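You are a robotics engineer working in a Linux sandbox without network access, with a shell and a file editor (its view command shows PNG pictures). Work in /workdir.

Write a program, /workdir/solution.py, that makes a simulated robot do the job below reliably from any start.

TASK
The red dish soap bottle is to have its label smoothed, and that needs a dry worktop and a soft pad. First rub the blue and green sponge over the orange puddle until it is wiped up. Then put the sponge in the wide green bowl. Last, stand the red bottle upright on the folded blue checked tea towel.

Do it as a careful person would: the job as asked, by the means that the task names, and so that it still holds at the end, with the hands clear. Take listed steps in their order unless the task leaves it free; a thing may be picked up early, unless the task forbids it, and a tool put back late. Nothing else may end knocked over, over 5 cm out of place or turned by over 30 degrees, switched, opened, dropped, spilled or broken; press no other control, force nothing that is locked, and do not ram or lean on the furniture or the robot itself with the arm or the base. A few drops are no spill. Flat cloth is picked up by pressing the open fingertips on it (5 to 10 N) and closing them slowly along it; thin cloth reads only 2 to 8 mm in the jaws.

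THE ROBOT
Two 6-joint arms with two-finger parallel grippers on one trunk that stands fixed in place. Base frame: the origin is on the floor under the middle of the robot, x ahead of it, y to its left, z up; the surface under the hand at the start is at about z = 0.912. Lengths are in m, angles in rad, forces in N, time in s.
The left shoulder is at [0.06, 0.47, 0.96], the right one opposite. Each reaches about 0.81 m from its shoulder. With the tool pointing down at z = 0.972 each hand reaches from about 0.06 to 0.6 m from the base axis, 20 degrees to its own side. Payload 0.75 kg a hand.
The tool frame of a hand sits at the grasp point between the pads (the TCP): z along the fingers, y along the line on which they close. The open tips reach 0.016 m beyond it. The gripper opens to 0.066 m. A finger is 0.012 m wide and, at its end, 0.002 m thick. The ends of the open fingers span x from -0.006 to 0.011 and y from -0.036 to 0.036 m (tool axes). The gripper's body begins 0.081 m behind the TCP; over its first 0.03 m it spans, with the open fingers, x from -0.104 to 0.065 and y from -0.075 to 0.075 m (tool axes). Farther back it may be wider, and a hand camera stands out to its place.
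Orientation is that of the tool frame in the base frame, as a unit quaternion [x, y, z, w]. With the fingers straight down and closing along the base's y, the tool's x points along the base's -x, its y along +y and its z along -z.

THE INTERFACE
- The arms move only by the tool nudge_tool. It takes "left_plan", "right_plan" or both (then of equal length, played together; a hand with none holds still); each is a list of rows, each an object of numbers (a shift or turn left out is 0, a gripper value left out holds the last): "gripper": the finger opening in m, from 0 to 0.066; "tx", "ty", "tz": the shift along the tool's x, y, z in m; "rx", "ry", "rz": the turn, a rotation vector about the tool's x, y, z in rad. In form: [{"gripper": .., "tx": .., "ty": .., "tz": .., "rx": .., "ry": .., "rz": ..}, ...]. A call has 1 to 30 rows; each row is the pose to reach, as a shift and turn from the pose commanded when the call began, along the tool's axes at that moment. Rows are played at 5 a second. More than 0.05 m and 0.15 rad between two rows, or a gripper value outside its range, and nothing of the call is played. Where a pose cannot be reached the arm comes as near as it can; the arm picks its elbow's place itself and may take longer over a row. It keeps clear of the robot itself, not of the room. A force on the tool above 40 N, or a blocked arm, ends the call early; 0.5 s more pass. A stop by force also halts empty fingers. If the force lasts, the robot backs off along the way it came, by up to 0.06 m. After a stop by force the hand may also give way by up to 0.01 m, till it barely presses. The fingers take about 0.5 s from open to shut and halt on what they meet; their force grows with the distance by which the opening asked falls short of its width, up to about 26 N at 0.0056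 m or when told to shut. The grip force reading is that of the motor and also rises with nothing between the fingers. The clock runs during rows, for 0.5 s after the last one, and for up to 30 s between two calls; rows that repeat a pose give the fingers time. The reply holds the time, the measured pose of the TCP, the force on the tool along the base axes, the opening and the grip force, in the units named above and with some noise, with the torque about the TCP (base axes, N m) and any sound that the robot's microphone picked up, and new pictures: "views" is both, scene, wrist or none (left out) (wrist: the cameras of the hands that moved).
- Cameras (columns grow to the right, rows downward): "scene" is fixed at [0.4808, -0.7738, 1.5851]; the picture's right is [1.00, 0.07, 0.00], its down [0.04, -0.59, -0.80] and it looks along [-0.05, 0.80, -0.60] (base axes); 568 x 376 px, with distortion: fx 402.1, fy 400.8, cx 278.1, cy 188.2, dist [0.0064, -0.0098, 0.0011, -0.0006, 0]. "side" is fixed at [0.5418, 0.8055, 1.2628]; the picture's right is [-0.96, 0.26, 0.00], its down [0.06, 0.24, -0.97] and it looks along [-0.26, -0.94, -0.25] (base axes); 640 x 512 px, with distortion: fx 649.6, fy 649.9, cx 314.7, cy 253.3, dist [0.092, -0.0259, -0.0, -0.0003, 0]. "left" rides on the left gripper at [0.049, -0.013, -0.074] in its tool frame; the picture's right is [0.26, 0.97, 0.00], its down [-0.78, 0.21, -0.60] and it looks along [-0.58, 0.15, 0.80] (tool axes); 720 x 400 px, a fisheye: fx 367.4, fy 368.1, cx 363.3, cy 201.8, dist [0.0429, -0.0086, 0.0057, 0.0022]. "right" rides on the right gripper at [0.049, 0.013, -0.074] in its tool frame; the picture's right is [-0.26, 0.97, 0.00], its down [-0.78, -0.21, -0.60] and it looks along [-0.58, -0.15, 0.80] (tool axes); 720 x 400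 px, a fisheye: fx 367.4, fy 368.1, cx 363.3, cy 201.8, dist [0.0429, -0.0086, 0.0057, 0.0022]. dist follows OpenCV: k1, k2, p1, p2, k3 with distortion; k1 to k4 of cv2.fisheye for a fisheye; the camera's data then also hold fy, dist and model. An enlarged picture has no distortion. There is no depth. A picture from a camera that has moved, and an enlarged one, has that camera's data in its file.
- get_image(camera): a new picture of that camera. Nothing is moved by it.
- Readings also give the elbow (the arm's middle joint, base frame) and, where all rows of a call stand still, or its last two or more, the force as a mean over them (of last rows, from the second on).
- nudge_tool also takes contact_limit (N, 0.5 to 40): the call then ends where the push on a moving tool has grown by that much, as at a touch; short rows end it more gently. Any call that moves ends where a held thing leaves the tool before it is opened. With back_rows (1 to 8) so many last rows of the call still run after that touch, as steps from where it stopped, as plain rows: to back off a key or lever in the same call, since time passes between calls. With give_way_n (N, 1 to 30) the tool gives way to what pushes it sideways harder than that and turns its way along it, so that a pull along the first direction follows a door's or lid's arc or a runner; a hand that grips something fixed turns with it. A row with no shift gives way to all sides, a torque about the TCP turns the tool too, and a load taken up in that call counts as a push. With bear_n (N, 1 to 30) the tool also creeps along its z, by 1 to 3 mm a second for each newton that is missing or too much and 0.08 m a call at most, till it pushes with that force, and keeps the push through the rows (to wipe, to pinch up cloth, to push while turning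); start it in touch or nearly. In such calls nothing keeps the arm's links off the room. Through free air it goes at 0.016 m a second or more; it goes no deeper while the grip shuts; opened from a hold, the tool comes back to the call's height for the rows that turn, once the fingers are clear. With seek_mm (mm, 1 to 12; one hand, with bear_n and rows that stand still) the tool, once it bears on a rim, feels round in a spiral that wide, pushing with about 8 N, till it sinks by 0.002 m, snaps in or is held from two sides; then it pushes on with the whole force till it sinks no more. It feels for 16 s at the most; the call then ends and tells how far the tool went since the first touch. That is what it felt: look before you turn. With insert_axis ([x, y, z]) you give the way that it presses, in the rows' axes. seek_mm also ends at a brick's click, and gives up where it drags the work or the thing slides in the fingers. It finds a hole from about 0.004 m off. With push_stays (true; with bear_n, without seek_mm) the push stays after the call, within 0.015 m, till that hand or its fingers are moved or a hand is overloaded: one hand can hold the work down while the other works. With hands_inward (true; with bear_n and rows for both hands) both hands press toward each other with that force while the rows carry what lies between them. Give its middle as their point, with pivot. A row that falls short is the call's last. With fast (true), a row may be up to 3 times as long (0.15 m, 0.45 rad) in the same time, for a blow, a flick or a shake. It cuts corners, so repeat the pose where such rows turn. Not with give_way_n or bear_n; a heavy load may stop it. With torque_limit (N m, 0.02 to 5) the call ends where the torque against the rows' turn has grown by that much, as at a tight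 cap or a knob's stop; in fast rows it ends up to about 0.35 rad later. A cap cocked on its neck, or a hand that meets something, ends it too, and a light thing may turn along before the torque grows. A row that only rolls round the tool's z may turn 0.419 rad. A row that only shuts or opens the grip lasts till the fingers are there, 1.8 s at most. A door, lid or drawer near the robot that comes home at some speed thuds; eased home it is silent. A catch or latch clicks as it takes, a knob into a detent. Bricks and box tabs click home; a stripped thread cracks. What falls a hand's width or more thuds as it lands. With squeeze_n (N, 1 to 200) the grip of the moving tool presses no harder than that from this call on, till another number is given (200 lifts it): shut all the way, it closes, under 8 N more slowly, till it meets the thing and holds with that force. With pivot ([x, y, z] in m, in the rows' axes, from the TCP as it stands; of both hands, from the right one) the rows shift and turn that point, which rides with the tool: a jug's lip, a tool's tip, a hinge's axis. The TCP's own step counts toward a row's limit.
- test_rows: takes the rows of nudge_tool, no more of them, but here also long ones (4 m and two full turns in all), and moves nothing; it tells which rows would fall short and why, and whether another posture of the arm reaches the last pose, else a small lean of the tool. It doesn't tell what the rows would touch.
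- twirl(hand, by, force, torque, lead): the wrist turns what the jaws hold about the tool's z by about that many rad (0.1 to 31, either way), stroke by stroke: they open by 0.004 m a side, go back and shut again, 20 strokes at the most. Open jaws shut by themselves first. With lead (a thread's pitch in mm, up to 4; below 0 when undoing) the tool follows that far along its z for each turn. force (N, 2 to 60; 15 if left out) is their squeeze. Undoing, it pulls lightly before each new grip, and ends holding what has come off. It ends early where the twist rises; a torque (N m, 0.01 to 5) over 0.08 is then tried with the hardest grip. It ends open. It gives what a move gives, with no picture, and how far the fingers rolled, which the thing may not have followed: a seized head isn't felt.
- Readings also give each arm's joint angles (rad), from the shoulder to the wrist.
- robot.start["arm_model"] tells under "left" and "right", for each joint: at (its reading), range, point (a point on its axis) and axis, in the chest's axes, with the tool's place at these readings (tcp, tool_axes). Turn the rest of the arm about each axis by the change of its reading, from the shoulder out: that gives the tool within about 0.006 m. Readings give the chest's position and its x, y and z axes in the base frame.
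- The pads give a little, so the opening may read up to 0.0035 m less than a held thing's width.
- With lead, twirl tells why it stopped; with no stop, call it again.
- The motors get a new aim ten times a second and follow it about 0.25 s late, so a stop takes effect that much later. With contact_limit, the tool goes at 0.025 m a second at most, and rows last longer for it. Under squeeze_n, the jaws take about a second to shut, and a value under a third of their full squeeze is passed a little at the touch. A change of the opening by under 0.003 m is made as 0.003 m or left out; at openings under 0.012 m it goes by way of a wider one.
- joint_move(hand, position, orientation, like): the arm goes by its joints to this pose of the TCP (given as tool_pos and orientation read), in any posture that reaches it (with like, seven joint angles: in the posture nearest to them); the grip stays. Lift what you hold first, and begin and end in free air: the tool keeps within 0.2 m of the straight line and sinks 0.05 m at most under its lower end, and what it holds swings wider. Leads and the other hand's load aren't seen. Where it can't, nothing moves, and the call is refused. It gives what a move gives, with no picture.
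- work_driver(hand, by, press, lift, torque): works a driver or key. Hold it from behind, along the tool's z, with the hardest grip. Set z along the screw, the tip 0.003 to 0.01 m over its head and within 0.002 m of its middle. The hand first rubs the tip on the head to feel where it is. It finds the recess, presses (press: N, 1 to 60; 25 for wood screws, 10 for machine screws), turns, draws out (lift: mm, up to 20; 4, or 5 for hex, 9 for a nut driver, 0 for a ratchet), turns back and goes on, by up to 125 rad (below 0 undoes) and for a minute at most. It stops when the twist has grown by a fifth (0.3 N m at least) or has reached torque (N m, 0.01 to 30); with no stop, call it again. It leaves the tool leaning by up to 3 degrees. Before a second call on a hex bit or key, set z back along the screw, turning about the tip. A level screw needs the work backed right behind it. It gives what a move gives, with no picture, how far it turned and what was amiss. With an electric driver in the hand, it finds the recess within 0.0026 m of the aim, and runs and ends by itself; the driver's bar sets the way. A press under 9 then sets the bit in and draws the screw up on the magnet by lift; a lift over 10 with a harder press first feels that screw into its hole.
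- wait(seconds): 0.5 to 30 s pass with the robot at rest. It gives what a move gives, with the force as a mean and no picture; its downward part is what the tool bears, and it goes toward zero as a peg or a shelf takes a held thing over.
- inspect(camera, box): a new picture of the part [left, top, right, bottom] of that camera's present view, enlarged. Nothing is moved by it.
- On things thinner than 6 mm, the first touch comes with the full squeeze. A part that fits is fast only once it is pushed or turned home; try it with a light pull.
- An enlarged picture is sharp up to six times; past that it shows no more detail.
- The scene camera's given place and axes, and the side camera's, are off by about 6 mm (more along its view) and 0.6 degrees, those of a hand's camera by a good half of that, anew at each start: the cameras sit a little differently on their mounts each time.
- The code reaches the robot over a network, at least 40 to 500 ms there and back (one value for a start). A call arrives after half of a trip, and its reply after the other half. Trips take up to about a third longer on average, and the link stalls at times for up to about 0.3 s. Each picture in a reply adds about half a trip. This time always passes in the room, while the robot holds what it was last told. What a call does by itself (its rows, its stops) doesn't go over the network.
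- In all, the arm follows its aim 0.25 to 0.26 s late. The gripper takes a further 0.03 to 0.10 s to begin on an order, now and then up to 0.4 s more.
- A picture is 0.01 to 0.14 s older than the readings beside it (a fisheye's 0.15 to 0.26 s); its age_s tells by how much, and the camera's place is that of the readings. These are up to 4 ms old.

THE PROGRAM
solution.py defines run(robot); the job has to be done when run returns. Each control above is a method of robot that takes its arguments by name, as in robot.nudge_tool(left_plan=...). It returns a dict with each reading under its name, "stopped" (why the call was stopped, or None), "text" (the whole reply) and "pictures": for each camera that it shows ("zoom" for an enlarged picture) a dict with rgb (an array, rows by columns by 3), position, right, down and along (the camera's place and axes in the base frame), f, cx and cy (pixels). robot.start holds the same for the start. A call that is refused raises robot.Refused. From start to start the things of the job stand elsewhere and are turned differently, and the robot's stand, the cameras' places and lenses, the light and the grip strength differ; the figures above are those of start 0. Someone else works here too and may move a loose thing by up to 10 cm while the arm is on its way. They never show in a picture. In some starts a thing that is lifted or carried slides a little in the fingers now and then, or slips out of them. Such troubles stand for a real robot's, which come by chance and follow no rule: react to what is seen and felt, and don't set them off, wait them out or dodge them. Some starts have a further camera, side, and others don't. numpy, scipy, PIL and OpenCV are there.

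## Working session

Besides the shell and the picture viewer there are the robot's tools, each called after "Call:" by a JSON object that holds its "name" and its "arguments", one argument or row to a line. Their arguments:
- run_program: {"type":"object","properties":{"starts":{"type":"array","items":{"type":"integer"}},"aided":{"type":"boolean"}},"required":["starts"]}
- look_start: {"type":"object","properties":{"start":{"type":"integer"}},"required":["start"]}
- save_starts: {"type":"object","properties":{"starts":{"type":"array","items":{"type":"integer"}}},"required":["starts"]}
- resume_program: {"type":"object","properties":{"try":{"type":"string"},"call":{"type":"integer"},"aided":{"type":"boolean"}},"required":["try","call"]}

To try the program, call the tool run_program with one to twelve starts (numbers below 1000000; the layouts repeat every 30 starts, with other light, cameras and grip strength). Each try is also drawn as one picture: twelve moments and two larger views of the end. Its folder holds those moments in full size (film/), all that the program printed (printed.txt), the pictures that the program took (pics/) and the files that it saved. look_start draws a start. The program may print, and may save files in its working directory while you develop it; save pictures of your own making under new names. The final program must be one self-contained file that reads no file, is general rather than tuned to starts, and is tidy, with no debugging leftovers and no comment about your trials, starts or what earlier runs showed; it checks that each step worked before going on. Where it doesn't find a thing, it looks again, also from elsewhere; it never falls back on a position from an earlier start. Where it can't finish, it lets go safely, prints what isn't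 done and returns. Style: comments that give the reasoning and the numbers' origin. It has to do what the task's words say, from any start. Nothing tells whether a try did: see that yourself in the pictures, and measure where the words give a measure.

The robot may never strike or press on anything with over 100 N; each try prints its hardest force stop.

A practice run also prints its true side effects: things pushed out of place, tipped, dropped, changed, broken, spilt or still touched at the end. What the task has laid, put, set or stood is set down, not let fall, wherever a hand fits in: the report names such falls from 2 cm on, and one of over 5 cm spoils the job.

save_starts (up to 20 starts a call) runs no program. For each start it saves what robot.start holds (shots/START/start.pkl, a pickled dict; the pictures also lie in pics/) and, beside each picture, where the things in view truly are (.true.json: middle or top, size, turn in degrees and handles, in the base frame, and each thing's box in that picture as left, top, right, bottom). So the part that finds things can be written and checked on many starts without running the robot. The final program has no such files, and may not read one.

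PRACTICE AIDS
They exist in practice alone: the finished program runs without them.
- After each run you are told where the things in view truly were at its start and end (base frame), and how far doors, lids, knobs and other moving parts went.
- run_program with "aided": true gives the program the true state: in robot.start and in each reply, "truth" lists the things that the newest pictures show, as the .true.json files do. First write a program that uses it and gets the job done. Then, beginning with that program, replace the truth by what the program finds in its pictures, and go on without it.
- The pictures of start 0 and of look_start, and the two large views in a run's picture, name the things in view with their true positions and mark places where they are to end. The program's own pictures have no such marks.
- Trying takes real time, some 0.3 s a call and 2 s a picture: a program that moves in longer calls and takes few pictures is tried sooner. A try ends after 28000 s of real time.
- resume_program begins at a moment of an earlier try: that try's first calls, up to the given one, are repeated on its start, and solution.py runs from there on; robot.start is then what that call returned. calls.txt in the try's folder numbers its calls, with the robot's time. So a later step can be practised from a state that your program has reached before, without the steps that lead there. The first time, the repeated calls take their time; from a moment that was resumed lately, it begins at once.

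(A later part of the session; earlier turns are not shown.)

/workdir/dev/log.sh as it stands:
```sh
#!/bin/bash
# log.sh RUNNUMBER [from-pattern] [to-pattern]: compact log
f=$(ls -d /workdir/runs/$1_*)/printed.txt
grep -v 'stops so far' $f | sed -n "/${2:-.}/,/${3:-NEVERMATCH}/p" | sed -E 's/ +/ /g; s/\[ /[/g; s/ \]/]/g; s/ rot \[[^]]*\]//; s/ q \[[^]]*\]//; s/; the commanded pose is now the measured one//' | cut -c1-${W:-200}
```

```bash
cd /workdir && sed -n 1,420p dev/src/d_task.py
```

```text
# ---------------------------------------------------------------------------------------------
# Room to move
# ---------------------------------------------------------------------------------------------
OPEN_HAND = hand_points(OPEN)


def cylinder_gap(points, place, radius, height):
    side = np.linalg.norm(points[..., :2] - place[:2], axis=-1) - radius
    above = points[..., 2] - TABLE - height
    return np.where((side > 0) & (above > 0), np.hypot(side, above), np.maximum(side, above)).min(axis=-1)


def bowl_gap(points, bowl):
    return cylinder_gap(points, bowl.place, BOWL_R, BOWL_H)


def bottle_gap(points, bottle):
    """The bottle counts as round and as wide as its broad side, however it is turned."""
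    radius = np.interp(points[..., 2] - TABLE, BOTTLE[:, 0], BOTTLE[:, 1])
    return cylinder_gap(points, bottle.place, np.maximum(radius, CAP_R), BOTTLE_H)


def towel_depth(towel, points):
    """How far points lie inside the towel's outline."""
    local = (points - towel.place) @ towel.axes
    return rectangle_depth(TOWEL_L, TOWEL_W)(local[..., 0], local[..., 1])


def placed(points, poses):
    """Points given in tool axes, at each of the poses."""
    return np.array([position + points @ axes.T for position, axes in poses])


# ---------------------------------------------------------------------------------------------
# The job
# ---------------------------------------------------------------------------------------------
class Setback(Exception):
    """A step went wrong in a way that looking afresh and beginning it again may mend."""


class Grasp(NamedTuple):
    """From which end the hand comes, which finger leads, its tilt, and how far off centre it grips."""
    flip: float
    side: int
    tilt: float
    along: float


class Job:
    # Leaning the fingers forward lengthens the reach and takes the hand's mount away from the
    # bottle. Much more would bring the camera, which is under them, down on the bowl's rim.
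    SPONGE_TILT = np.radians(28)
    # The fingertips' height as they hold the sponge; their lower corners are 3 mm lower still.
    TIP_HEIGHT = 0.013
    # The open fingers are only 3 mm wider than the sponge, and the hand is good to 2 mm a side.
    # So one finger leads, comes down with room to spare and shoves the sponge sideways a little;
    # that leaves the whole play to the other finger. Stages, as `sponge_pose` takes them:
    HOVER = [(0.006, 0.12, 0.26), (0.006, 0.07, 0.26), (0.006, 0.041, 0.26)]
    ENTRY = [(0.006, 0.022, 0.26), (-0.004, 0.022, 0.26), (-0.011, 0.021, 0.0), (-0.012, TIP_HEIGHT, 0.0)]
    # The sponge is soft: 2 cm of squeeze give about 5 N, ample for its weight and the rubbing.
    SPONGE_GRIP = 0.038
    CAP_HOLD = (CAP_LOW + CAP_HIGH) / 2
    # Loads travel low, so that a slip is no great fall. The bottle has to pass the towel's fold.
    SPONGE_LIFT, BOTTLE_LIFT = 0.018, TOWEL_FOLD + 0.017

    def __init__(self, robot):
        self.robot = robot
        self.arms = {side: Arm(robot, side) for side in ("left", "right")}
        self.left, self.right = self.arms["left"], self.arms["right"]
        self.fixed = [name for name in ("scene", "side") if name in robot.start["pictures"]]
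        # By how much each camera's given place has to be shifted to agree with the right hand.
        self.shift = {}
        self.bowl = self.bottle = self.puddle = None
        # Which arm holds something, what it is, and its points in tool axes.
        self.holder = self.held = self.load = None
        self.wiped = False

    # ----- Looking -----------------------------------------------------------------------------
    def view(self, camera, past_bottle=True):
        """A new picture, with the arms, what they hold and the bottle marked as in its way."""
        picture = self.robot.get_image(camera=camera)["pictures"][camera]
        own = self.arms.get(camera)
        position, axes = own.camera_pose() if own else View.given_pose(picture)
        view = View(picture, (position + self.shift.get(camera, 0.0), axes))
        for arm in self.arms.values():
            view.screens += arm.bodies()[:2] if arm is own else arm.bodies()
        if self.held == "sponge" or (self.held and past_bottle):
            view.screens.append(self.holder.put(self.load))
        if self.bottle and past_bottle and self.held != "bottle":
            view.screens.append(self.bottle.put(BOTTLE_BODY))
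        return view

    def free_arms(self):
        return [arm for arm in self.arms.values() if arm is not self.holder]

    def locate(self, name, finder, sure):
        """Find a thing with the fixed cameras, else with the free hands, else from other places.

        The first sighting whose fit reaches `sure` is taken, or else the best one.
        """
        best = None
        for swing in (None, 0.0, -0.45, 0.45):
            if swing is not None:
                for arm in self.free_arms():
                    self.stand_back(arm, swing)
            for camera in self.fixed + [arm.side for arm in self.free_arms()]:
                view = self.view(camera, past_bottle=name != "bottle")
                thing = finder(view)
                tell(f'{name} by {camera}', thing)  #D
                if thing and thing.fit >= sure:
                    return thing
                if thing and (best is None or thing.fit > best.fit):
                    best = thing
            if best and (swing is not None or best.fit > 0.7 * sure):
                return best
        raise Setback(f"the {name} is nowhere to be seen")

    def locate_bottle(self):
        self.bottle = self.locate("bottle", find_bottle, 0.55)

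    def locate_bowl(self):
        self.bowl = self.locate("bowl", find_bowl, 0.7)

    def locate_towel(self):
        return self.locate("towel", find_towel, 0.55)

    # ----- Moving ------------------------------------------------------------------------------
    def gaps(self, arm, poses, ignore=()):
        """How near the hand and its load come to the bowl and the bottle, at each pose."""
        points = placed(np.vstack([OPEN_HAND, self.load]) if arm is self.holder else OPEN_HAND, poses)
        gaps = np.ones(len(poses))
        if self.bowl and "bowl" not in ignore:
            gaps = np.minimum(gaps, bowl_gap(points, self.bowl))
        if self.bottle and "bottle" not in ignore and not (self.held == "bottle" and arm is self.holder):
            gaps = np.minimum(gaps, bottle_gap(points, self.bottle))
        return gaps

    def drive(self, arm, poses, **options):
        """Run through poses; a stop by force and a lost load are setbacks."""
        for _ in range(12):
            why, poses = arm.follow(poses, **options)
            if arm is self.holder and not self.still_held():
                name, self.holder, self.held = self.held, None, None
                raise Setback(f"the {name} slipped out of the fingers")
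            if why is None:
                return
            if "left the tool" not in why:
                raise Setback(f"the {arm.side} arm was stopped ({why})")
            # The load only shifted in the fingers: go on.
            poses = arm.line(*poses[0], step=0.015) + poses[1:]
            options.pop("hold", None)
        raise Setback(f"the {arm.side} arm keeps stopping")

    def move(self, arm, position, axes=None, step=0.025, within=None):
        """Go straight to a pose and come to rest; correct a miss of more than `within` m."""
        axes = arm.axes if axes is None else axes
        for _ in range(3):
            self.drive(arm, arm.line(position, axes, step), hold=2)
            if within is None or np.linalg.norm(arm.position - position) < within:
                return

    def travel(self, arm, position, axes, step=0.03, within=None):
        """Go to a pose by the lowest way that keeps 3 cm from bowl and bottle."""
        start, goal = (arm.position, arm.axes), (position, axes)
        halfway = arm.axes @ from_vector(to_vector(arm.axes.T @ axes) / 2)
        middle = (arm.position + position) / 2
        routes = [[goal]]
        routes += [[(middle - back * level(arm.heading_to(middle)), halfway), goal] for back in (0.05, 0.1, 0.15)]
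        for height in np.maximum(max(arm.position[2], position[2]) - TABLE, [0.0, 0.1, 0.2, 0.28]):
            routes.append([(at_height(arm.position, height), arm.axes), (at_height(position, height), axes), goal])
        wanted = min(0.03, self.gaps(arm, [start, goal]).min() - 0.003)
        best, most = None, -np.inf
        for route in routes:
            poses = [pose for a, b in zip([start] + route, route) for pose in arm.line(*b, step, start=a)]
            gap = self.gaps(arm, poses).min() - (not all(arm.reaches(*pose, spare=-0.007) for pose in poses))
            if gap > most:
                best, most = poses, gap
            if gap >= wanted:
                break
        print(f'  travel {arm.side} route {routes.index(route) if False else len(route)} gap {most:.3f} wanted {wanted:.3f}')  #D
        self.drive(arm, best, hold=2)
        if within and np.linalg.norm(arm.position - position) > within:
            self.move(arm, position, axes, within=within)

    def stand_back(self, arm, swing=0.0):
        """Out of the way and above the bottle, facing the puddle or else the shared worktop."""
        heading = arm.heading_to(self.puddle.place if self.puddle else np.array([0.4, 0.0, TABLE])) + swing
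        position, axes = at_height(arm.shoulder + 0.3 * level(heading), 0.25), tool_axes(heading, 0.15)
        if np.linalg.norm(arm.position - position) > 0.015:
            self.travel(arm, position, axes)

    def press(self, arm, poses, force, **options):
        """Run through poses while the hand creeps down till it bears with `force` N."""
        self.drive(arm, poses, bear_n=force, insert_axis=[float(v) for v in -UP @ arm.axes], **options)

    def set_down(self, arm, force, height):
        """Lower the load till it bears; `height` is where the TCP is expected to be then."""
        for _ in range(3):
            before = arm.position[2]
            self.press(arm, [(arm.position, arm.axes)], force, hold=9)
            if arm.position[2] < TABLE + height + 0.005 or before - arm.position[2] < 0.003:
                return

    def still_held(self):
        """Empty fingers close up and go slack."""
        if self.held == "bottle":
            return self.holder.opening > 1.4 * NECK_R
        return self.holder.squeeze > 2.0

    def release(self, arm):
        """Open, and draw the fingers straight back from what they held."""
        self.holder = self.held = None
        arm.grip(OPEN, squeeze_n=200)
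        way = unit(-arm.axes[:, 2] + 0.2 * UP)
        self.move(arm, arm.position + 0.07 * way, step=0.012)

    def recover(self):
        """After a setback: put down what is held, and get both hands out of the way."""
        if self.holder:
            self.set_down(self.holder, 4, self.sponge_height if self.held == "sponge" else self.CAP_HOLD)
        for arm in self.arms.values():
            if arm is self.holder or arm.opening < OPEN - 0.004:
                self.release(arm)
        for arm in self.arms.values():
            self.stand_back(arm)

    def attempt(self, step, tries=6):
        for k in range(tries):
            try:
                if k:
                    self.recover()
                return step()
            except (Setback, self.robot.Refused) as error:
                print(f"Setback: {error}.")
        raise Setback(f"{tries} attempts failed")

    # ----- The survey --------------------------------------------------------------------------
    def survey(self):
        """Find the puddle, and make it the landmark by which the cameras agree with the hand.

        From afar a camera is wrong by up to 4 cm; the hand's, from close by, by under 1 cm.
        """
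        for arm in self.arms.values():
            self.stand_back(arm)
        self.shift = {}
        self.locate_bottle()
        self.locate_bowl()
        rough = self.locate("puddle", find_puddle, 0.9)
        views = {camera: self.view(camera, past_bottle=False) for camera in self.fixed}
        heading = self.right.heading_to(rough.place)
        for back, height in ((0.075, 0.11), (0.11, 0.17)):
            self.travel(self.right, at_height(rough.place, height) - back * level(heading), tool_axes(heading, self.SPONGE_TILT))
            view = self.view("right")
            self.puddle = find_puddle(view)
            tell('puddle close', self.puddle); show('puddle', view, [self.puddle.points] if self.puddle else [])  #D
            if self.puddle and self.puddle.fit > 0.9 and apart(self.puddle.place, rough.place) < 0.08:
                break
        else:
            self.puddle = rough
        for camera, view in views.items():
            # The bottle may hide a part of the puddle: as this camera places it, errors and all.
            bottle = find_bottle(view)
            view.screens += [bottle.put(BOTTLE_BODY)] if bottle else []
            offset = puddle_offset(view, self.puddle)
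            if offset is not None:
                self.shift[camera] = offset
        self.fixed.sort(key=lambda camera: camera not in self.shift)
        self.stand_back(self.right)

    # ----- The sponge --------------------------------------------------------------------------
    def sponge_pose(self, sponge, grasp, gap, height, roll):
        """The hand's pose with its leading fingertip `gap` m beside the sponge, `height` m up.

        `roll` dips that finger under the other. Higher up the hand keeps back, as its camera looks ahead.
        """
        frame = sponge.axes @ turn("z", grasp.flip)
        axes = frame @ turn("x", -grasp.side * roll) @ tool_axes(0.0, grasp.tilt)
        back = np.tan(grasp.tilt) * (height - self.TIP_HEIGHT) + 0.3 * max(0.0, height - 0.045)
        tip = sponge.place + frame @ [grasp.along + 0.005 - back, grasp.side * (SPONGE_W / 2 + gap), height]
        return tip - axes @ [0.0026, grasp.side * OPEN / 2, 0.016], axes

    def choose_grasp(self, sponge):
        """Across the sponge's middle if there is room; beside the bowl, off centre."""
        best, least = None, np.inf
        for grasp in map(Grasp._make, itertools.product((0.0, np.pi), (-1, 1), self.SPONGE_TILT + np.radians([0, -12, 8]),
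                                                        (0.0, -0.012, 0.012))):
            poses = [self.sponge_pose(sponge, grasp, *stage) for stage in self.HOVER + self.ENTRY]
            if not all(self.right.reaches(*pose) for pose in poses):
                continue
            off_line = abs(bearing(level(sponge.yaw + grasp.flip - self.right.heading_to(sponge.place))))
            crowded = max(0.0, 0.008 - self.gaps(self.right, poses, ["bottle"]).min())
            crowded += 2 * max(0.0, 0.02 - self.gaps(self.right, poses, ["bowl"]).min())
            # In units of 1 mm too little room: a right angle at the wrist counts as 1.2 mm, and
            # 12 mm off centre as 2 mm. The shove had better go away from the worktop's front edge.
            cost = 1000 * crowded + 0.5 * off_line ** 2 + 10 * abs(grasp.tilt - self.SPONGE_TILT) + 160 * abs(grasp.along)
            cost -= 0.3 * grasp.side * np.sin(sponge.yaw + grasp.flip)
            if cost < least:
                best, least = grasp, cost
        if best is None:
            raise Setback("the sponge is out of reach")
        print('grasp', best, least)  #D
        return best

    def pick_sponge(self):
        """Steer the open fingers round the sponge by the hand's camera, and check how they sit."""
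        arm = self.right
        self.locate_bottle()
        self.locate_bowl()
        sponge = self.locate("sponge", lambda view: find_sponge(view, self.bowl), 0.7)
        grasp = self.choose_grasp(sponge)
        self.travel(arm, *self.sponge_pose(sponge, grasp, *self.HOVER[0]))
        view = self.view(arm.side)
        guesses = [sponge, find_sponge(view, self.bowl)]
        sponge = max((refine_sponge(view, guess) for guess in guesses if guess), key=lambda thing: thing.fit)
        tell('sponge first', sponge); show('sponge', view, [sponge.put(PAD_BODY), sponge.put(SPONGE_BODY)])  #D
        if sponge.fit < 0.6:
            raise Setback("the sponge isn't where it was")
        grasp = self.choose_grasp(sponge)
        if np.linalg.norm(self.sponge_pose(sponge, grasp, *self.HOVER[0])[0] - arm.position) > 0.03:
            self.travel(arm, *self.sponge_pose(sponge, grasp, *self.HOVER[0]))
        for stage in self.HOVER[1:] + self.HOVER[-1:] * 3:
            self.move(arm, *self.sponge_pose(sponge, grasp, *stage), step=0.015)
            view = self.view(arm.side)
            sponge = refine_sponge(view, sponge)
            miss = self.sponge_pose(sponge, grasp, *stage)[0] - arm.position
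            tell(f'sponge {stage[1]} miss {(miss * 1000).round(1)}', sponge); show('sponge', view, [sponge.put(PAD_BODY), sponge.put(SPONGE_BODY)])  #D
            if sponge.fit < 0.55:
                raise Setback("the sponge isn't where it was")
            if stage is self.HOVER[-1] and np.linalg.norm(miss) < 0.004:
                break
        stops = [(arm.position, arm.axes)] + [self.sponge_pose(sponge, grasp, *stage) for stage in self.ENTRY]
        self.drive(arm, [pose for a, b in zip(stops, stops[1:]) for pose in arm.line(*b, 0.003, start=a, spin=0.04)], hold=2)
        view = self.view(arm.side)
        shoved = sponge.place + sponge.axes @ turn("z", grasp.flip) @ [0.0, grasp.side * self.ENTRY[-1][0], 0.0]
        inside = refine_sponge(view, Thing(shoved, sponge.yaw, lean=sponge.lean))
        tell(f'sponge in {(inside.put(0.027 * UP) - arm.position) @ arm.axes}', inside); show('sponge', view, [inside.put(PAD_BODY), inside.put(SPONGE_BODY)])  #D
        # A finger that has come down on the sponge's edge dents and tips it.
        if inside.fit < 0.7 or np.linalg.norm(inside.lean - sponge.lean) > 0.08 or apart(inside.place, shoved) > 0.012:
            self.move(arm, arm.position + 0.05 * UP, step=0.012)
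            raise Setback("the fingers didn't come round the sponge")
        arm.grip(self.SPONGE_GRIP)
        self.holder, self.held = arm, "sponge"
        self.load = (inside.put(SPONGE_BODY) - arm.position) @ arm.axes
        self.sponge_tilt = float(np.arccos(-arm.axes[2, 2]))
        self.sponge_height = arm.position[2] - TABLE
        self.move(arm, arm.position + self.SPONGE_LIFT * UP, step=0.009, within=0.005)

    def wiping_lanes(self, dirt):
        """The hand's axes and a path on which the sponge passes over all of `dirt`, both ways."""
        arm, middle = self.right, dirt.mean(axis=0)
        steps = np.arange(-0.09, 0.091, 0.0075)
        best = None
        for swing in np.radians([0, -20, 20, -40, 40, -60, 60]):
            heading = arm.heading_to(middle) + swing
            frame, axes = turn("z", heading), tool_axes(heading, self.sponge_tilt)
            grid = at_height(middle, self.sponge_height - 0.004) + box(steps, steps, [0.0]) @ frame.T
            free = grid[(self.gaps(arm, [(point, axes) for point in grid]) > 0.018) & [arm.reaches(p, axes) for p in grid]]
            if not len(free):
                continue
            # The sponge presses hardest near the fingers: count dirt that they can't get close to.
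            offsets = abs((dirt[:, None] - free[None]) @ frame)[..., :2] / [SPONGE_L / 2, SPONGE_W / 2]
            cost = np.maximum(offsets.max(axis=2).min(axis=1) - 0.3, 0).mean() + 0.02 * abs(swing)
            if best is None or cost < best[0]:
                best = cost, frame, axes, free
            if cost < 0.02:
                break
        if best is None:
            raise Setback("there is no room to wipe")
        _, frame, axes, free = best
        local = (dirt - middle) @ frame
        low, high = local.min(axis=0)[:2], local.max(axis=0)[:2]
        corners = []
        for way in (0, 1):
            # Strokes overshoot by 1.5 cm; lanes are 2 cm apart, a third of the sponge's width.
            lanes = np.linspace(low[1 - way], high[1 - way], int(np.ceil((high - low)[1 - way] / 0.025)) + 1)
            ends = [low[way] - 0.015, high[way] + 0.015]
            for k, lane in enumerate(lanes):
                corners += [np.roll([end, lane], way) for end in (ends[::-1] if k % 2 else ends)]
        path = np.vstack([np.linspace(a, b, int(np.linalg.norm(b - a) / 0.015) + 2)[:-1] for a, b in zip(corners, corners[1:])] + corners[-1:])
        path = at_height(middle, free[0, 2] - TABLE) + path @ frame[:, :2].T
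        # Points that come too near the bottle or the bowl give way to the nearest free ones.
        distances = np.linalg.norm(path[:, None] - free[None], axis=2)
        print('lanes', np.degrees(bearing(frame[:, 0])), best[0], len(path), distances.min(axis=1).max())  #D
        return axes, np.where(distances.min(axis=1, keepdims=True) > 0.0055, free[distances.argmin(axis=1)], path)

    def rub(self, dirt):
        arm = self.right
        axes, path = self.wiping_lanes(dirt)
        self.travel(arm, at_height(path[0], self.sponge_height + self.SPONGE_LIFT), axes, step=0.02, within=0.008)
        self.set_down(arm, 3, self.sponge_height)
        for part in np.array_split(path, int(np.ceil(len(path) / 30))):
            start = arm.position
            way = arm.line(np.r_[part[0, :2], start[2]], axes, 0.015)[:-1][:30 - len(part)]
            self.press(arm, way + [(np.r_[point[:2], start[2]], axes) for point in part], 3)
            self.view('left'); self.view('right')  #D
        self.move(arm, at_height(arm.position, self.sponge_height + self.SPONGE_LIFT), axes, step=0.01, within=0.006)

    def dirt_left(self):
        """What is left of the puddle: the worktop points near it that are still orange."""
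        arm = self.right
        heading = arm.heading_to(self.puddle.place)
        aside = at_height(self.puddle.place, self.sponge_height + self.SPONGE_LIFT) - 0.13 * level(heading)
        self.travel(arm, aside, tool_axes(heading, self.sponge_tilt), step=0.02, within=0.008)
        steps = np.arange(-0.1, 0.101, 0.002)
        points = self.puddle.place + box(steps, steps, [0.0])
        # Smears may lie a sponge's half width beyond the puddle.
        beyond = beyond_hull(hull_of(self.puddle.points[:, :2]), points[:, :2])
        seen, dirty = np.zeros(len(points), bool), np.zeros(len(points), bool)
        for swing in (0.0, -0.3, 0.3):
            self.stand_back(self.left, swing)
            for camera in self.fixed + ["left"]:
                view = self.view(camera)
                clear = view.sees(points) & (beyond < 0.04)
                for body in (self.bottle.put(BOTTLE_BODY), self.bowl.put(BOWL_BODY), arm.put(self.load)):
                    clear &= ~view.covers(body, points, 0.012)
                orange = view.read(view.orange, view.project(points).reshape(len(steps), -1, 2)) > 0.5
                orange = cv2.morphologyEx(orange.astype(np.uint8), cv2.MORPH_OPEN, np.ones((3, 3), np.uint8)).ravel() > 0
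                seen, dirty = seen | clear, dirty | (orange & clear)
```

```bash
cd /workdir && sed -n '421,$p' dev/src/d_task.py
```

```text
                print('dirt', camera, clear[beyond < 0].mean(), (orange & clear).sum()); show('dirt', view, [self.puddle.points])  #D
            if seen[beyond < 0].mean() > 0.97:
                break
        # What no camera could see counts as still wet.
        return points[dirty | (~seen & (beyond < -0.005))]

    def wipe(self):
        if self.held != "sponge":
            self.pick_sponge()
        dirt = self.puddle.points
        for _ in range(5):
            self.locate_bottle()
            self.locate_bowl()
            self.rub(dirt)
            dirt = self.dirt_left()
            if not len(dirt):
                return
        raise Setback("some of the puddle is still there")

    def sponge_in_bowl(self):
        """Whether the sponge's blue sides show in the bowl's well."""
        steps = np.arange(-0.06, 0.061, 0.002)
        points = at_height(self.bowl.place, 0.025) + box(steps, steps, [0.0])
        for camera in ["right"] + self.fixed:
            view = self.view(camera)
            blue = view.read(view.blue, view.project(points)[None])[0] * view.sees(points)
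            print('blue in bowl', camera, blue.sum() * 0.002 ** 2); show('inbowl', view, [points])  #D
            # A fifth of the sponge's short side.
            if blue.sum() * 0.002 ** 2 > 0.2 * SPONGE_W * SPONGE_H:
                return True
        return False

    def bowl_pose(self, lift):
        """The hand's pose with the sponge `lift` m over the bowl's floor, as central as it reaches."""
        arm = self.right
        heading = arm.heading_to(self.bowl.place)
        for short, more in sorted(itertools.product(np.arange(0, 0.041, 0.005), np.radians(np.arange(0, 21, 2))),
                                  key=lambda option: option[0] / 0.005 + option[1] / np.radians(3)):
            position = at_height(self.bowl.place, self.sponge_height + BOWL_FLOOR) - short * level(heading)
            axes = tool_axes(heading, self.sponge_tilt + more)
            if arm.reaches(position + 0.03 * UP, axes):
                return position + lift * UP, axes
        raise Setback("the bowl is out of reach")

    def stow_sponge(self):
        arm = self.right
        self.locate_bowl()
        if self.held != "sponge":
            if self.sponge_in_bowl():
                return
            self.pick_sponge()
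        self.locate_bottle()
        # The sponge passes the rim with 1.5 cm to spare, and rises only just before it.
        over = BOWL_H - BOWL_FLOOR + 0.015
        for _ in range(3):
            aimed = self.bowl
            position, axes = self.bowl_pose(over)
            way = level(arm.heading_to(position))
            if apart(arm.position, aimed.place) > BOWL_R:
                before = at_height(aimed.place, self.sponge_height + self.SPONGE_LIFT) - (BOWL_R + 0.075) * way
                self.travel(arm, before, axes, step=0.02)
                self.locate_bowl()
                if apart(aimed.place, self.bowl.place) > 0.015:
                    continue
                self.move(arm, np.r_[before[:2], position[2]], axes, step=0.015, within=0.006)
            self.move(arm, position - 0.02 * way, axes, step=0.015)
            self.locate_bowl()
            if apart(aimed.place, self.bowl.place) < 0.015:
                break
        self.move(arm, *self.bowl_pose(0.012), step=0.012, within=0.008)
        self.set_down(arm, 2, self.sponge_height + BOWL_FLOOR)
        self.release(arm)
        self.locate_bowl()
        if not self.sponge_in_bowl():
            raise Setback("the sponge isn't in the bowl")
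        self.stand_back(arm)

    # ----- The bottle --------------------------------------------------------------------------
    def cap_tilt(self, arm, *places):
        """The steepest fingers with which an arm holds the cap at all the places, or None.

        Pointing down it doesn't reach so high; with level fingers its wrist would be straight,
        where it can't turn sideways.
        """
        for tilt in np.radians(np.arange(56, 73, 2)):
            if all(arm.reaches(at_height(place, self.CAP_HOLD + self.BOTTLE_LIFT), tool_axes(arm.heading_to(place), tilt), 0.006)
                   for place in places):
                return tilt
        return None

    def plan_carry(self, towel):
        """Which arm takes the bottle, and whither: to the towel, or to where the other one can."""
        start = self.bottle.place
        for arm in self.arms.values():
            if self.cap_tilt(arm, start, towel.place) is not None:
                return arm, towel.place
        # Between bottle, towel and puddle there is worktop, and nothing on it but the bowl.
        shares = np.array([(a, b, 10 - a - b) for a in range(11) for b in range(11 - a)]) / 10
        places = shares @ np.array([start, towel.place, self.puddle.place])
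        places = [at_height(place, 0) for place in sorted(places, key=lambda place: apart(place, start))
                  if towel_depth(towel, place) < -0.07 and apart(place, self.bowl.place) > BOWL_R + 0.065]
        for first, second in ((self.right, self.left), (self.left, self.right)):
            for place in places:
                inward = place + 0.025 * level(second.heading_to(place))
                if self.cap_tilt(first, start, place) is not None and self.cap_tilt(second, inward, towel.place) is not None:
                    return first, place
        raise Setback("the bottle is out of reach")

    def cap_pose(self, arm, bottle, tilt, back):
        """The hand's pose `back` m short of the cap, square to the bottle."""
        lean = from_vector([*bottle.lean, 0.0])
        heading = arm.heading_to(bottle.put(self.CAP_HOLD * UP))
        # The cap is taken 3 mm deeper than the TCP, well clear of the fingers' ends.
        return bottle.put(self.CAP_HOLD * UP) + (0.003 - back) * level(heading), lean @ tool_axes(heading, tilt)

    def pick_bottle(self, arm, goal):
        """Take the bottle by its cap: that is round, and the bottle hangs upright from it."""
        bottle = self.bottle
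        tilt = self.cap_tilt(arm, bottle.place, goal)
        self.travel(arm, *self.cap_pose(arm, bottle, tilt, 0.14))
        view = self.view(arm.side, past_bottle=False)
        near = find_bottle(view, np.linspace(-0.02, 0.02, 5))
        bottle = max((refine_bottle(view, guess) for guess in (bottle, near) if guess), key=lambda thing: thing.fit)
        tell('bottle near', near); tell('bottle first', bottle); show('bottle', view, [bottle.put(p) for p in BOTTLE_PIECES])  #D
        if bottle.fit < 0.5 or apart(bottle.put(CAP_LOW * UP), self.bottle.place) > 0.05:
            raise Setback("the bottle isn't where it was")
        for back in (0.08, 0.04, 0.0, 0.0, 0.0, 0.0):
            tilt = self.cap_tilt(arm, bottle.put(CAP_LOW * UP)) or np.radians(72) if not arm.reaches(*self.cap_pose(arm, bottle, tilt, 0.0)) else tilt
            self.move(arm, *self.cap_pose(arm, bottle, tilt, back), step=0.015)
            view = self.view(arm.side, past_bottle=False)
            bottle = refine_bottle(view, bottle)
            position, axes = self.cap_pose(arm, bottle, tilt, back)
            miss = position - arm.position
            tell(f'bottle {back} miss {(miss * 1000).round(1)}', bottle); show('bottle', view, [bottle.put(p) for p in BOTTLE_PIECES])  #D
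            if bottle.fit < 0.45:
                raise Setback("the bottle isn't where it was")
            if back == 0 and max(abs(miss @ axes[:, 1]), abs(miss[2])) < 0.002 and np.linalg.norm(miss) < 0.005:
                break
        arm.grip(0.0, squeeze_n=200)
        if not 1.6 * CAP_R < arm.opening < 2.6 * CAP_R:
            raise Setback("the fingers missed the cap")
        self.holder, self.held = arm, "bottle"
        self.load = (bottle.put(BOTTLE_BODY) - arm.position) @ arm.axes
        self.bottle = Thing(at_height(arm.position, 0), bottle.yaw)

    def carry_bottle(self, arm, goal, height, axes):
        """Carry the bottle round the bowl in short legs: under its weight the hand tends to sag.

        `axes` are the hand's for a heading of zero. It keeps pointing away from the shoulder.
        """
        start = at_height(arm.position, height)
        count = int(np.ceil(apart(start, goal) / 0.07))
        for share in [min(1.0, 0.015 / max(apart(start, goal), 1e-3)), *np.arange(1, count + 1) / count]:
            point = start + (at_height(goal, height) - start) * share
            outward = at_height(point, 0) - self.bowl.place
            point += unit(outward) * max(0.0, min(BOWL_R + 0.06, apart(start, self.bowl.place)) - np.linalg.norm(outward))
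            self.move(arm, point, turn("z", arm.heading_to(point)) @ axes, step=0.014)
            if abs(arm.position[2] - point[2]) > 0.005:
                self.move(arm, point, turn("z", arm.heading_to(point)) @ axes, step=0.014)

    def bottle_on_towel(self, towel):
        """Whether the bottle stands in the towel's middle part, its foot 3 cm or more from any edge."""
        return towel_depth(towel, self.bottle.place) > BOTTLE[0, 1] + 0.03

    def stand_bottle(self):
        for _ in range(4):
            self.locate_bottle()
            towel = self.locate_towel()
            if self.bottle_on_towel(towel):
                return
            self.locate_bowl()
            arm, goal = self.plan_carry(towel)
            last = goal is towel.place
            self.pick_bottle(arm, goal)
            height, axes = arm.position[2] - TABLE, turn("z", -arm.heading_to(arm.position)) @ arm.axes
            self.move(arm, arm.position + self.BOTTLE_LIFT * UP, step=0.008, within=0.005)
            for _ in range(3):
                self.carry_bottle(arm, goal, height + self.BOTTLE_LIFT, axes)
                if not last:
                    break
                # The towel may have been moved meanwhile.
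                goal = self.locate_towel().place
                if apart(goal, arm.position) < 0.035:
                    break
            self.move(arm, at_height(arm.position, height + 0.013), step=0.007)
            self.set_down(arm, 5, height + TOWEL_H)
            self.bottle = Thing(at_height(arm.position, 0))
            self.release(arm)
            self.stand_back(arm)
        raise Setback("the bottle doesn't stand on the towel")


def run(robot):
    job = Job(robot)
    steps = [("finding the puddle", job.survey), ("wiping up the puddle", job.wipe),
             ("putting the sponge in the bowl", job.stow_sponge), ("standing the bottle on the towel", job.stand_bottle)]
    for k, (name, step) in enumerate(steps):
        print('=====', name)  #D
        try:
            job.attempt(step)
        except Setback as error:
            try:
                job.recover()
            except (Setback, robot.Refused) as further:
                print(f"The hands couldn't be cleared: {further}.")
            print(f"Not done ({error}): " + "; ".join(left for left, _ in steps[max(k, 1):]) + ".")
            return
    print("Done: the puddle is wiped up, the sponge is in the bowl, and the bottle stands on the towel.")
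```

```bash
cd /workdir && cat dev/exp4.py | tail -50; dev/log.sh 008 | tail -50; ls runs/008_start0 runs/008_start0/pics | head -80
```

```text
def run(robot):
    job = Job(robot); job.survey(); job.pick_sponge(); arm = job.right; P = job.puddle.place
    h = arm.heading_to(P); A = tool_axes(h, job.sponge_tilt); job.stand_back(job.left)
    for depth in (-0.002, 0.0, 0.002, 0.004, 0.006):
        z = job.sponge_height - depth
        a, b = at_height(P, z) - 0.09 * level(h + np.pi / 2), at_height(P, z) + 0.09 * level(h + np.pi / 2)
        if round(depth * 500) % 2 == 0: a, b = b, a
        job.travel(arm, a + 0.012 * UP, A, step=0.02); job.move(arm, a, A, step=0.004, within=0.002)
        job.move(arm, (a + b) / 2, A, step=0.012); job.view('right'); job.view('side')
        job.move(arm, b, A, step=0.012)
        t = [x for x in robot.get_image(camera='scene')['truth'] if 'sponge' in x['name']]; print('DEPTH', depth, t and t[0]['centre'])
        v = job.view('left'); show(f'd{depth}', v, [])
sponge by scene [0.2806 -0.3084 0.912] yaw 74.3 lean [0. 0.] fit 1.00
grasp Grasp(flip=0.0, side=1, tilt=np.float64(0.4886921905584123), along=0.0) -0.06767669876131471
 travel right route 1 gap 0.230 wanted 0.030
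 [21.4 r] p [0.2475 -0.3838 1.056] err [-2.4 -1.4 0.7] F [8.8, 2.3, 8.0] w 0.0659 g 0.0 
sponge first [0.2798 -0.3112 0.9253] yaw 74.4 lean [2.4 0.1] fit 1.00
grasp Grasp(flip=0.0, side=1, tilt=np.float64(0.4886921905584123), along=0.0) -0.062190082322289425
 [24.3 r] p [0.2595 -0.3484 1.0161] err [-1.1 0.8 -1.] F [-2.0, -4.0, 9.1] w 0.0659 g 0.0 
sponge 0.07 miss [0.9 -1.6 -1.4] [0.2786 -0.3124 0.9225] yaw 73.9 lean [2.3 1.] fit 1.00
 [26.7 r] p [0.2665 -0.3272 0.9862] err [0.2 -0.4 -0.3] F [-0.3, -3.7, 7.7] w 0.0659 g 0.1 
sponge 0.041 miss [-0.9 -0.7 -1.4] [0.2781 -0.3137 0.9208] yaw 73.5 lean [2.2 0.8] fit 1.00
 [33.3 r] p [0.2915 -0.3193 0.9492] err [0.1 -0.4 0.4] F [0.7, -2.4, 8.7] w 0.0659 g 0.1 
sponge in [-0.0002 0.0014 0.0031] [0.2909 -0.3161 0.9197] yaw 73.2 lean [2.4 -0.6] fit 0.97
 [36.2 r] p [0.2911 -0.3181 0.9486] err [-0.4 1.2 -0.6] F [-2.7, 1.1, -0.4] w 0.0394 g 5.9 stopped in row 4 (right hand): the held thing left the tool 
 [38.2 r] p [0.2914 -0.3181 0.9636] err [0.3 0. -3.] F [1.6, 1.1, -10.6] w 0.039 g 5.6 
 travel left route 1 gap 0.245 wanted 0.030
 [39.9 l] p [0.2087 0.2066 1.1621] err [0.9 -2.3 0.1] F [-5.3, 9.5, -10.7] w 0.0659 g 0.1 
 travel right route 1 gap 0.005 wanted 0.002
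 [44.0 r] p [0.4254 -0.0943 0.9626] err [1. -1.5 0.] F [-11.8, -13.0, -3.3] w 0.039 g 5.5 
 [46.1 r] p [0.4228 -0.0931 0.9511] err [-1.6 -0.3 0.5] F [-1.9, -0.1, 4.6] w 0.039 g 5.9 
 [49.0 r] p [0.3539 -0.0438 0.9462] err [4. -1.5 -4.4] F [12.1, 13.4, 3.5] w 0.0394 g 5.3 
 [53.1 r] p [0.2735 0.0102 0.9541] err [-1.9 2. 3.5] F [-5.1, -16.8, -1.9] w 0.039 g 5.1 
DEPTH -0.002 [0.277, 0.014, 0.932]
 travel right route 1 gap 0.120 wanted 0.030
 [55.9 r] p [0.275 0.0085 0.9554] err [-0.4 0.3 -5.2] F [-1.7, -3.2, -7.9] w 0.039 g 5.7 
 [57.6 r] p [0.275 0.0068 0.951] err [-0.4 -1.4 2.4] F [2.4, 4.7, 6.5] w 0.039 g 5.6 
 [59.1 r] p [0.2751 0.007 0.9507] err [-0.3 -1.2 2.1] F [-0.5, -0.9, 7.0] w 0.039 g 5.8 
 [60.5 r] p [0.2761 0.0092 0.9502] err [0.7 1. 1.6] F [-5.5, -15.9, 1.2] w 0.039 g 5.5 
 [63.4 r] p [0.3465 -0.0393 0.9463] err [-3.4 3. -2.3] F [5.6, 14.7, 2.6] w 0.0394 g 5.8 
 [67.4 r] p [0.4271 -0.0932 0.9515] err [2.7 -0.4 2.9] F [-13.7, -10.4, -2.1] w 0.039 g 5.9 
DEPTH 0.0 [0.428, -0.089, 0.929]
 travel right route 1 gap 0.002 wanted -0.003
 [70.1 r] p [0.4257 -0.0946 0.9541] err [1.3 -1.8 -4.5] F [-3.5, -3.6, -7.6] w 0.039 g 5.5 
 [71.8 r] p [0.424 -0.0945 0.9498] err [-0.4 -1.7 3.2] F [4.1, 2.1, 7.4] w 0.0394 g 6.0 
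 [73.3 r] p [0.4248 -0.0932 0.9481] err [0.4 -0.4 1.5] F [0.2, -1.7, 6.0] w 0.0394 g 5.8 
 [76.2 r] p [0.3533 -0.0432 0.9447] err [3.4 -0.9 -1.9] F [11.5, 13.5, 5.8] w 0.0394 g 6.4 
 [80.3 r] p [0.2739 0.0098 0.9492] err [-1.5 1.6 2.6] F [-0.2, -6.3, 3.9] w 0.039 g 5.6 
DEPTH 0.002 [0.278, 0.013, 0.929]
 travel right route 1 gap 0.120 wanted 0.030
 [83.0 r] p [0.2736 0.0101 0.9536] err [-1.8 1.9 -3.] F [2.0, 7.6, -1.0] w 0.039 g 5.7 
 [84.9 r] p [0.2745 0.0076 0.9468] err [-0.9 -0.6 2.2] F [1.6, 5.6, 8.0] w 0.0394 g 6.9 
 [86.4 r] p [0.2759 0.0074 0.946] err [0.5 -0.8 1.4] F [1.1, 6.4, 8.6] w 0.0394 g 6.6 
 [89.3 r] p [0.3445 -0.038 0.944] err [-5.4 4.3 -0.6] F [5.4, 16.4, 7.3] w 0.0397 g 6.5 
 [93.6 r] p [0.4279 -0.0946 0.9478] err [3.5 -1.8 3.2] F [-12.5, -9.2, 2.2] w 0.0394 g 5.7 
DEPTH 0.004 [0.428, -0.09, 0.928]
 travel right route 1 gap 0.002 wanted -0.005
 [96.2 r] p [0.4266 -0.0938 0.9483] err [2.2 -1. -6.3] F [7.6, 5.9, -2.1] w 0.0394 g 5.4 
 [97.8 r] p [0.4247 -0.0936 0.9442] err [0.3 -0.8 1.6] F [8.8, 9.0, 7.6] w 0.0397 g 6.5 
 [100.8 r] p [0.3545 -0.0465 0.9438] err [4.6 -4.2 1.2] F [13.1, 9.5, 5.2] w 0.0394 g 6.3 
 [105.0 r] p [0.2741 0.01 0.9468] err [-1.3 1.8 4.2] F [-3.3, -14.9, 0.4] w 0.0394 g 5.7 
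DEPTH 0.006 [0.278, 0.013, 0.929]
runs/008_start0:
calls.txt
dbg_01_puddle.jpg
dbg_02_sponge.jpg
dbg_03_sponge.jpg
dbg_04_sponge.jpg
dbg_05_sponge.jpg
dbg_06_d-0.002.jpg
dbg_07_d0.0.jpg
dbg_08_d0.002.jpg
dbg_09_d0.004.jpg
dbg_10_d0.006.jpg
film
film.png
pics
printed.txt
solution.py

runs/008_start0/pics:
000_left.json
000_left.png
000_right.json
000_right.png
000_scene.json
000_scene.png
000_side.json
000_side.png
004_scene.json
004_scene.png
005_scene.json
005_scene.png
006_scene.json
006_scene.png
007_scene.json
007_scene.png
008_side.json
008_side.png
010_right.json
010_right.png
013_scene.json
013_scene.png
014_scene.json
014_scene.png
015_scene.json
015_scene.png
017_right.json
017_right.png
020_right.json
020_right.png
022_right.json
022_right.png
025_right.json
025_right.png
034_right.json
034_right.png
035_side.json
035_side.png
038_scene.json
038_scene.png
039_left.json
039_left.png
046_right.json
046_right.png
047_side.json
047_side.png
050_scene.json
050_scene.png
051_left.json
051_left.png
057_right.json
057_right.png
058_side.json
058_side.png
061_scene.json
061_scene.png
062_left.json
062_left.png
068_right.json
068_right.png
069_side.json
```

```bash
cd /workdir && dev/log.sh 007 "putting the sponge" | head -120; cat runs/007_start0/*.txt | grep -v '^ ' | tail -30 | cut -c1-250
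```

```text
===== putting the sponge in the bowl
bowl by scene [0.552 -0.1927 0.912] yaw 0.0 lean [0. 0.] fit 1.00
bottle by scene [0.4835 0.0263 0.912] yaw 1.7 lean [0. 0.] fit 0.79
 travel right route 1 gap 0.025 wanted 0.022
 [172.7 r] p [0.3872 -0.2829 0.9716] err [-0.2 2.6 2.9] F [-12.0, -4.6, -3.8] w 0.0426 g 4.3 
bowl by scene [0.5523 -0.1927 0.912] yaw 0.0 lean [0. 0.] fit 1.00
 [175.2 r] p [0.3879 -0.2851 1.0074] err [0.5 0.4 -3.3] F [2.1, 0.5, -10.4] w 0.0426 g 3.9 
 [179.0 r] p [0.5338 -0.2023 1.0133] err [-0.8 0.2 2.6] F [-17.5, -10.6, -5.7] w 0.0426 g 4.3 
bowl by scene [0.5528 -0.1934 0.912] yaw 0.0 lean [0. 0.] fit 1.00
 [181.7 r] p [0.5529 -0.195 0.9706] err [0.1 -1.6 -0.1] F [-17.1, -8.4, -2.0] w 0.0426 g 4.3 
 [184.5 r] p [0.5566 -0.1935 0.9642] err [3.7 1.5 -6.4] F [1.5, 1.7, 7.4] w 0.0426 g 4.5 {'bear_n': 2}
 [187.4 r] p [0.5565 -0.1934 0.962] err [-0.1 0.1 -2.2] F [2.3, 0.7, 7.3] w 0.0426 g 4.0 {'bear_n': 2}
 [190.4 r] p [0.5568 -0.1942 0.9622] err [0.3 -0.8 0.2] F [-3.1, -1.5, -0.8] w 0.0659 g 0.9 {'squeeze_n': 200}
 [192.9 r] p [0.5295 -0.2089 1.0069] err [-0.8 -0.2 -18.5] F [-0.1, 0.3, -9.2] w 0.0659 g 1.0 
bowl by scene [0.5531 -0.1934 0.912] yaw 0.0 lean [0. 0.] fit 1.00
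blue in bowl right 0.0030706679
 travel right route 1 gap 0.046 wanted 0.029
 [197.6 r] p [0.2618 -0.2518 1.166] err [-3.2 -0.8 4.] F [1.8, 1.1, -10.3] w 0.0659 g 0.7 
===== standing the bottle on the towel
bottle by scene [0.4835 0.0265 0.912] yaw 3.6 lean [0. 0.] fit 0.80
towel by scene [0.418 0.268 0.912] yaw 84.0 lean [0. 0.] fit 0.51
towel by side [0.418 0.256 0.912] yaw 84.0 lean [0. 0.] fit 0.74
bowl by scene [0.5522 -0.1928 0.912] yaw 0.0 lean [0. 0.] fit 1.00
 travel left route 1 gap 0.112 wanted 0.030
 [203.4 l] p [0.3888 0.1254 1.1114] err [-0.1 -0.2 -3.1] F [0.0, -0.9, 7.8] w 0.0659 g 0.1 
bottle near [0.4873 0.0208 0.9071] yaw -0.5 lean [0. 0.] fit 0.82
bottle first [0.4822 0.021 0.907] yaw 1.0 lean [-0.3 1.3] fit 0.98
 [206.6 l] p [0.4353 0.0761 1.113] err [1.5 -1.6 3.5] F [-10.5, 9.3, -6.6] w 0.0659 g 0.0 
bottle 0.08 miss [-1.9 1. -2.6] [0.4815 0.0212 0.908] yaw 0.8 lean [-0. 1.4] fit 0.99
 [209.2 l] p [0.4619 0.049 1.1102] err [1. 0.9 -0.2] F [-13.6, 12.1, -7.1] w 0.0659 g 0.1 
bottle 0.04 miss [-1.2 -1.2 0.8] [0.4818 0.0208 0.9086] yaw 0.6 lean [-0. 1.2] fit 0.97
 [211.7 l] p [0.4871 0.0175 1.1103] err [-1.1 -1.3 -0.7] F [-13.1, 15.6, -7.5] w 0.0659 g 0.0 
bottle 0.0 miss [0.5 1.4 1.3] [0.4786 0.0215 0.9092] yaw 0.5 lean [0.1 2.] fit 0.93
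 [214.7 l] p [0.4873 0.0174 1.1105] err [0.2 -0.1 0.2] F [-2.2, 3.6, 2.1] w 0.0272 g 25.9 {'squeeze_n': 200}
 [217.0 l] p [0.4871 0.0162 1.1384] err [-0.2 -1.2 -5.1] F [-14.1, 16.5, -12.4] w 0.0144 g 26.5 
Setback: the bottle slipped out of the fingers.
 [220.1 l] p [0.4871 0.0161 1.1381] err [0. -0.1 -0.3] F [5.6, -6.5, 5.4] w 0.0659 g 0.0 {'squeeze_n': 200}
 [222.6 l] p [0.4546 0.0539 1.1793] err [1.6 0.4 -7.2] F [13.3, -14.6, 6.6] w 0.0659 g 0.0 
 travel left route 1 gap 0.064 wanted 0.030
 [225.8 l] p [0.2638 0.2511 1.1653] err [-1.2 0.1 3.3] F [8.1, -9.0, 7.9] w 0.0659 g 0.0 
bottle by scene [0.4841 0.0259 0.912] yaw 1.8 lean [0. 0.] fit 0.78
towel by scene [0.422 0.272 0.912] yaw 84.0 lean [0. 0.] fit 0.51
towel by side [0.418 0.256 0.912] yaw 84.0 lean [0. 0.] fit 0.74
bowl by scene [0.552 -0.1927 0.912] yaw 0.0 lean [0. 0.] fit 1.00
 travel left route 1 gap 0.112 wanted 0.030
 [231.6 l] p [0.3877 0.1281 1.113] err [-1.8 3.1 -1.5] F [-1.0, -0.8, 7.0] w 0.0659 g 0.1 
bottle near [0.4885 0.0194 0.9073] yaw 3.7 lean [0. 0.] fit 0.86
bottle first [0.4833 0.0196 0.9074] yaw 3.0 lean [-0.5 1.1] fit 0.99
 [234.8 l] p [0.4356 0.0764 1.1133] err [1.6 -0.8 3.4] F [-10.5, 9.9, -5.9] w 0.0659 g 0.1 
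bottle 0.08 miss [-1.6 0.2 -2.8] [0.4811 0.0212 0.9081] yaw 2.9 lean [0.1 1.7] fit 0.98
 [237.3 l] p [0.4629 0.0474 1.1101] err [1.4 -0.2 -0.4] F [-10.9, 12.3, -7.0] w 0.0659 g 0.0 
bottle 0.04 miss [-1.8 -0.3 1.] [0.4812 0.0204 0.9086] yaw 2.9 lean [0.1 1.5] fit 0.97
 [239.8 l] p [0.4878 0.0181 1.1096] err [-0.8 0. -1.5] F [-13.0, 14.0, -7.8] w 0.0659 g 0.1 
bottle 0.0 miss [0.1 0.1 1.8] [0.4784 0.0214 0.9091] yaw 1.8 lean [0.3 2.1] fit 0.95
 [242.8 l] p [0.4881 0.018 1.1098] err [0.3 -0.1 0.2] F [-7.9, 8.9, -0.4] w 0.0272 g 25.9 {'squeeze_n': 200}
 [245.2 l] p [0.4882 0.0178 1.132] err [0.1 -0.2 -10.8] F [-16.0, 16.7, -15.1] w 0.0272 g 26.2 
 [246.9 l] p [0.4889 0.0169 1.1422] err [0.8 -1.1 -0.6] F [-6.5, 7.8, -13.3] w 0.0272 g 26.1 
 [248.6 l] p [0.4856 0.0282 1.1234] err [1. -3.1 -19.4] F [19.6, -20.2, 3.6] w 0.0272 g 26.1 
 [250.2 l] p [0.4855 0.0313 1.1453] err [0.9 0. 2.5] F [4.6, -3.4, -12.5] w 0.0272 g 26.4 
 [252.3 l] p [0.4705 0.0781 1.1429] err [-0.7 1.4 0.1] F [17.5, -16.3, 2.2] w 0.0272 g 26.0 
 [254.7 l] p [0.4516 0.1373 1.1452] err [-1.9 0.8 2.4] F [14.2, -12.7, 1.7] w 0.0272 g 26.3 
 [257.0 l] p [0.4354 0.1971 1.1443] err [-0.3 0.9 1.5] F [13.7, -11.7, 1.2] w 0.0272 g 26.3 
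 [259.2 l] p [0.4177 0.2564 1.1437] err [-0.3 0.4 0.9] F [14.1, -8.1, -1.7] w 0.0272 g 26.3 
towel by scene [0.418 0.248 0.912] yaw 84.0 lean [0. 0.] fit 0.66
 [261.9 l] p [0.417 0.2581 1.1234] err [-0.7 1.7 0.6] F [3.2, -1.4, 2.1] w 0.0272 g 26.3 
 [264.8 l] p [0.418 0.2575 1.1138] err [1. -0.6 -9.6] F [5.3, -3.1, 7.6] w 0.0272 g 26.3 {'bear_n': 5}
 [267.7 l] p [0.4182 0.2577 1.1137] err [0.2 0.2 -0.1] F [3.3, -0.3, 2.1] w 0.0659 g 0.0 {'squeeze_n': 200}
 [270.2 l] p [0.3725 0.2855 1.1653] err [-1.5 0.4 4.7] F [4.0, -4.0, -7.1] w 0.0659 g 0.0 
 travel left route 1 gap 0.042 wanted 0.030
 [273.3 l] p [0.2649 0.25 1.1625] err [-0.1 -1. 0.5] F [-6.3, 7.9, -11.3] w 0.0659 g 0.1 
bottle by scene [0.4153 0.2652 0.912] yaw 10.7 lean [0. 0.] fit 0.86
towel by scene [0.422 0.248 0.912] yaw 84.0 lean [0. 0.] fit 0.61
Done: the puddle is wiped up, the sponge is in the bowl, and the bottle stands on the towel.
bowl by scene [ 0.552  -0.1927  0.912 ] yaw 0.0 lean [0. 0.] fit 1.00
bottle by scene [0.4835 0.0263 0.912 ] yaw 1.7 lean [0. 0.] fit 0.79
bowl by scene [ 0.5523 -0.1927  0.912 ] yaw 0.0 lean [0. 0.] fit 1.00
bowl by scene [ 0.5528 -0.1934  0.912 ] yaw 0.0 lean [0. 0.] fit 1.00
bowl by scene [ 0.5531 -0.1934  0.912 ] yaw 0.0 lean [0. 0.] fit 1.00
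blue in bowl right 0.0030706679
===== standing the bottle on the towel
bottle by scene [0.4835 0.0265 0.912 ] yaw 3.6 lean [0. 0.] fit 0.80
towel by scene [0.418 0.268 0.912] yaw 84.0 lean [0. 0.] fit 0.51
towel by side [0.418 0.256 0.912] yaw 84.0 lean [0. 0.] fit 0.74
bowl by scene [ 0.5522 -0.1928  0.912 ] yaw 0.0 lean [0. 0.] fit 1.00
bottle near [0.4873 0.0208 0.9071] yaw -0.5 lean [0. 0.] fit 0.82
bottle first [0.4822 0.021  0.907 ] yaw 1.0 lean [-0.3  1.3] fit 0.98
bottle 0.08 miss [-1.9  1.  -2.6] [0.4815 0.0212 0.908 ] yaw 0.8 lean [-0.   1.4] fit 0.99
bottle 0.04 miss [-1.2 -1.2  0.8] [0.4818 0.0208 0.9086] yaw 0.6 lean [-0.   1.2] fit 0.97
bottle 0.0 miss [0.5 1.4 1.3] [0.4786 0.0215 0.9092] yaw 0.5 lean [0.1 2. ] fit 0.93
Setback: the bottle slipped out of the fingers.
bottle by scene [0.4841 0.0259 0.912 ] yaw 1.8 lean [0. 0.] fit 0.78
towel by scene [0.422 0.272 0.912] yaw 84.0 lean [0. 0.] fit 0.51
towel by side [0.418 0.256 0.912] yaw 84.0 lean [0. 0.] fit 0.74
bowl by scene [ 0.552  -0.1927  0.912 ] yaw 0.0 lean [0. 0.] fit 1.00
bottle near [0.4885 0.0194 0.9073] yaw 3.7 lean [0. 0.] fit 0.86
bottle first [0.4833 0.0196 0.9074] yaw 3.0 lean [-0.5  1.1] fit 0.99
bottle 0.08 miss [-1.6  0.2 -2.8] [0.4811 0.0212 0.9081] yaw 2.9 lean [0.1 1.7] fit 0.98
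bottle 0.04 miss [-1.8 -0.3  1. ] [0.4812 0.0204 0.9086] yaw 2.9 lean [0.1 1.5] fit 0.97
bottle 0.0 miss [0.1 0.1 1.8] [0.4784 0.0214 0.9091] yaw 1.8 lean [0.3 2.1] fit 0.95
towel by scene [0.418 0.248 0.912] yaw 84.0 lean [0. 0.] fit 0.66
bottle by scene [0.4153 0.2652 0.912 ] yaw 10.7 lean [0. 0.] fit 0.86
towel by scene [0.422 0.248 0.912] yaw 84.0 lean [0. 0.] fit 0.61
Done: the puddle is wiped up, the sponge is in the bowl, and the bottle stands on the towel.
```

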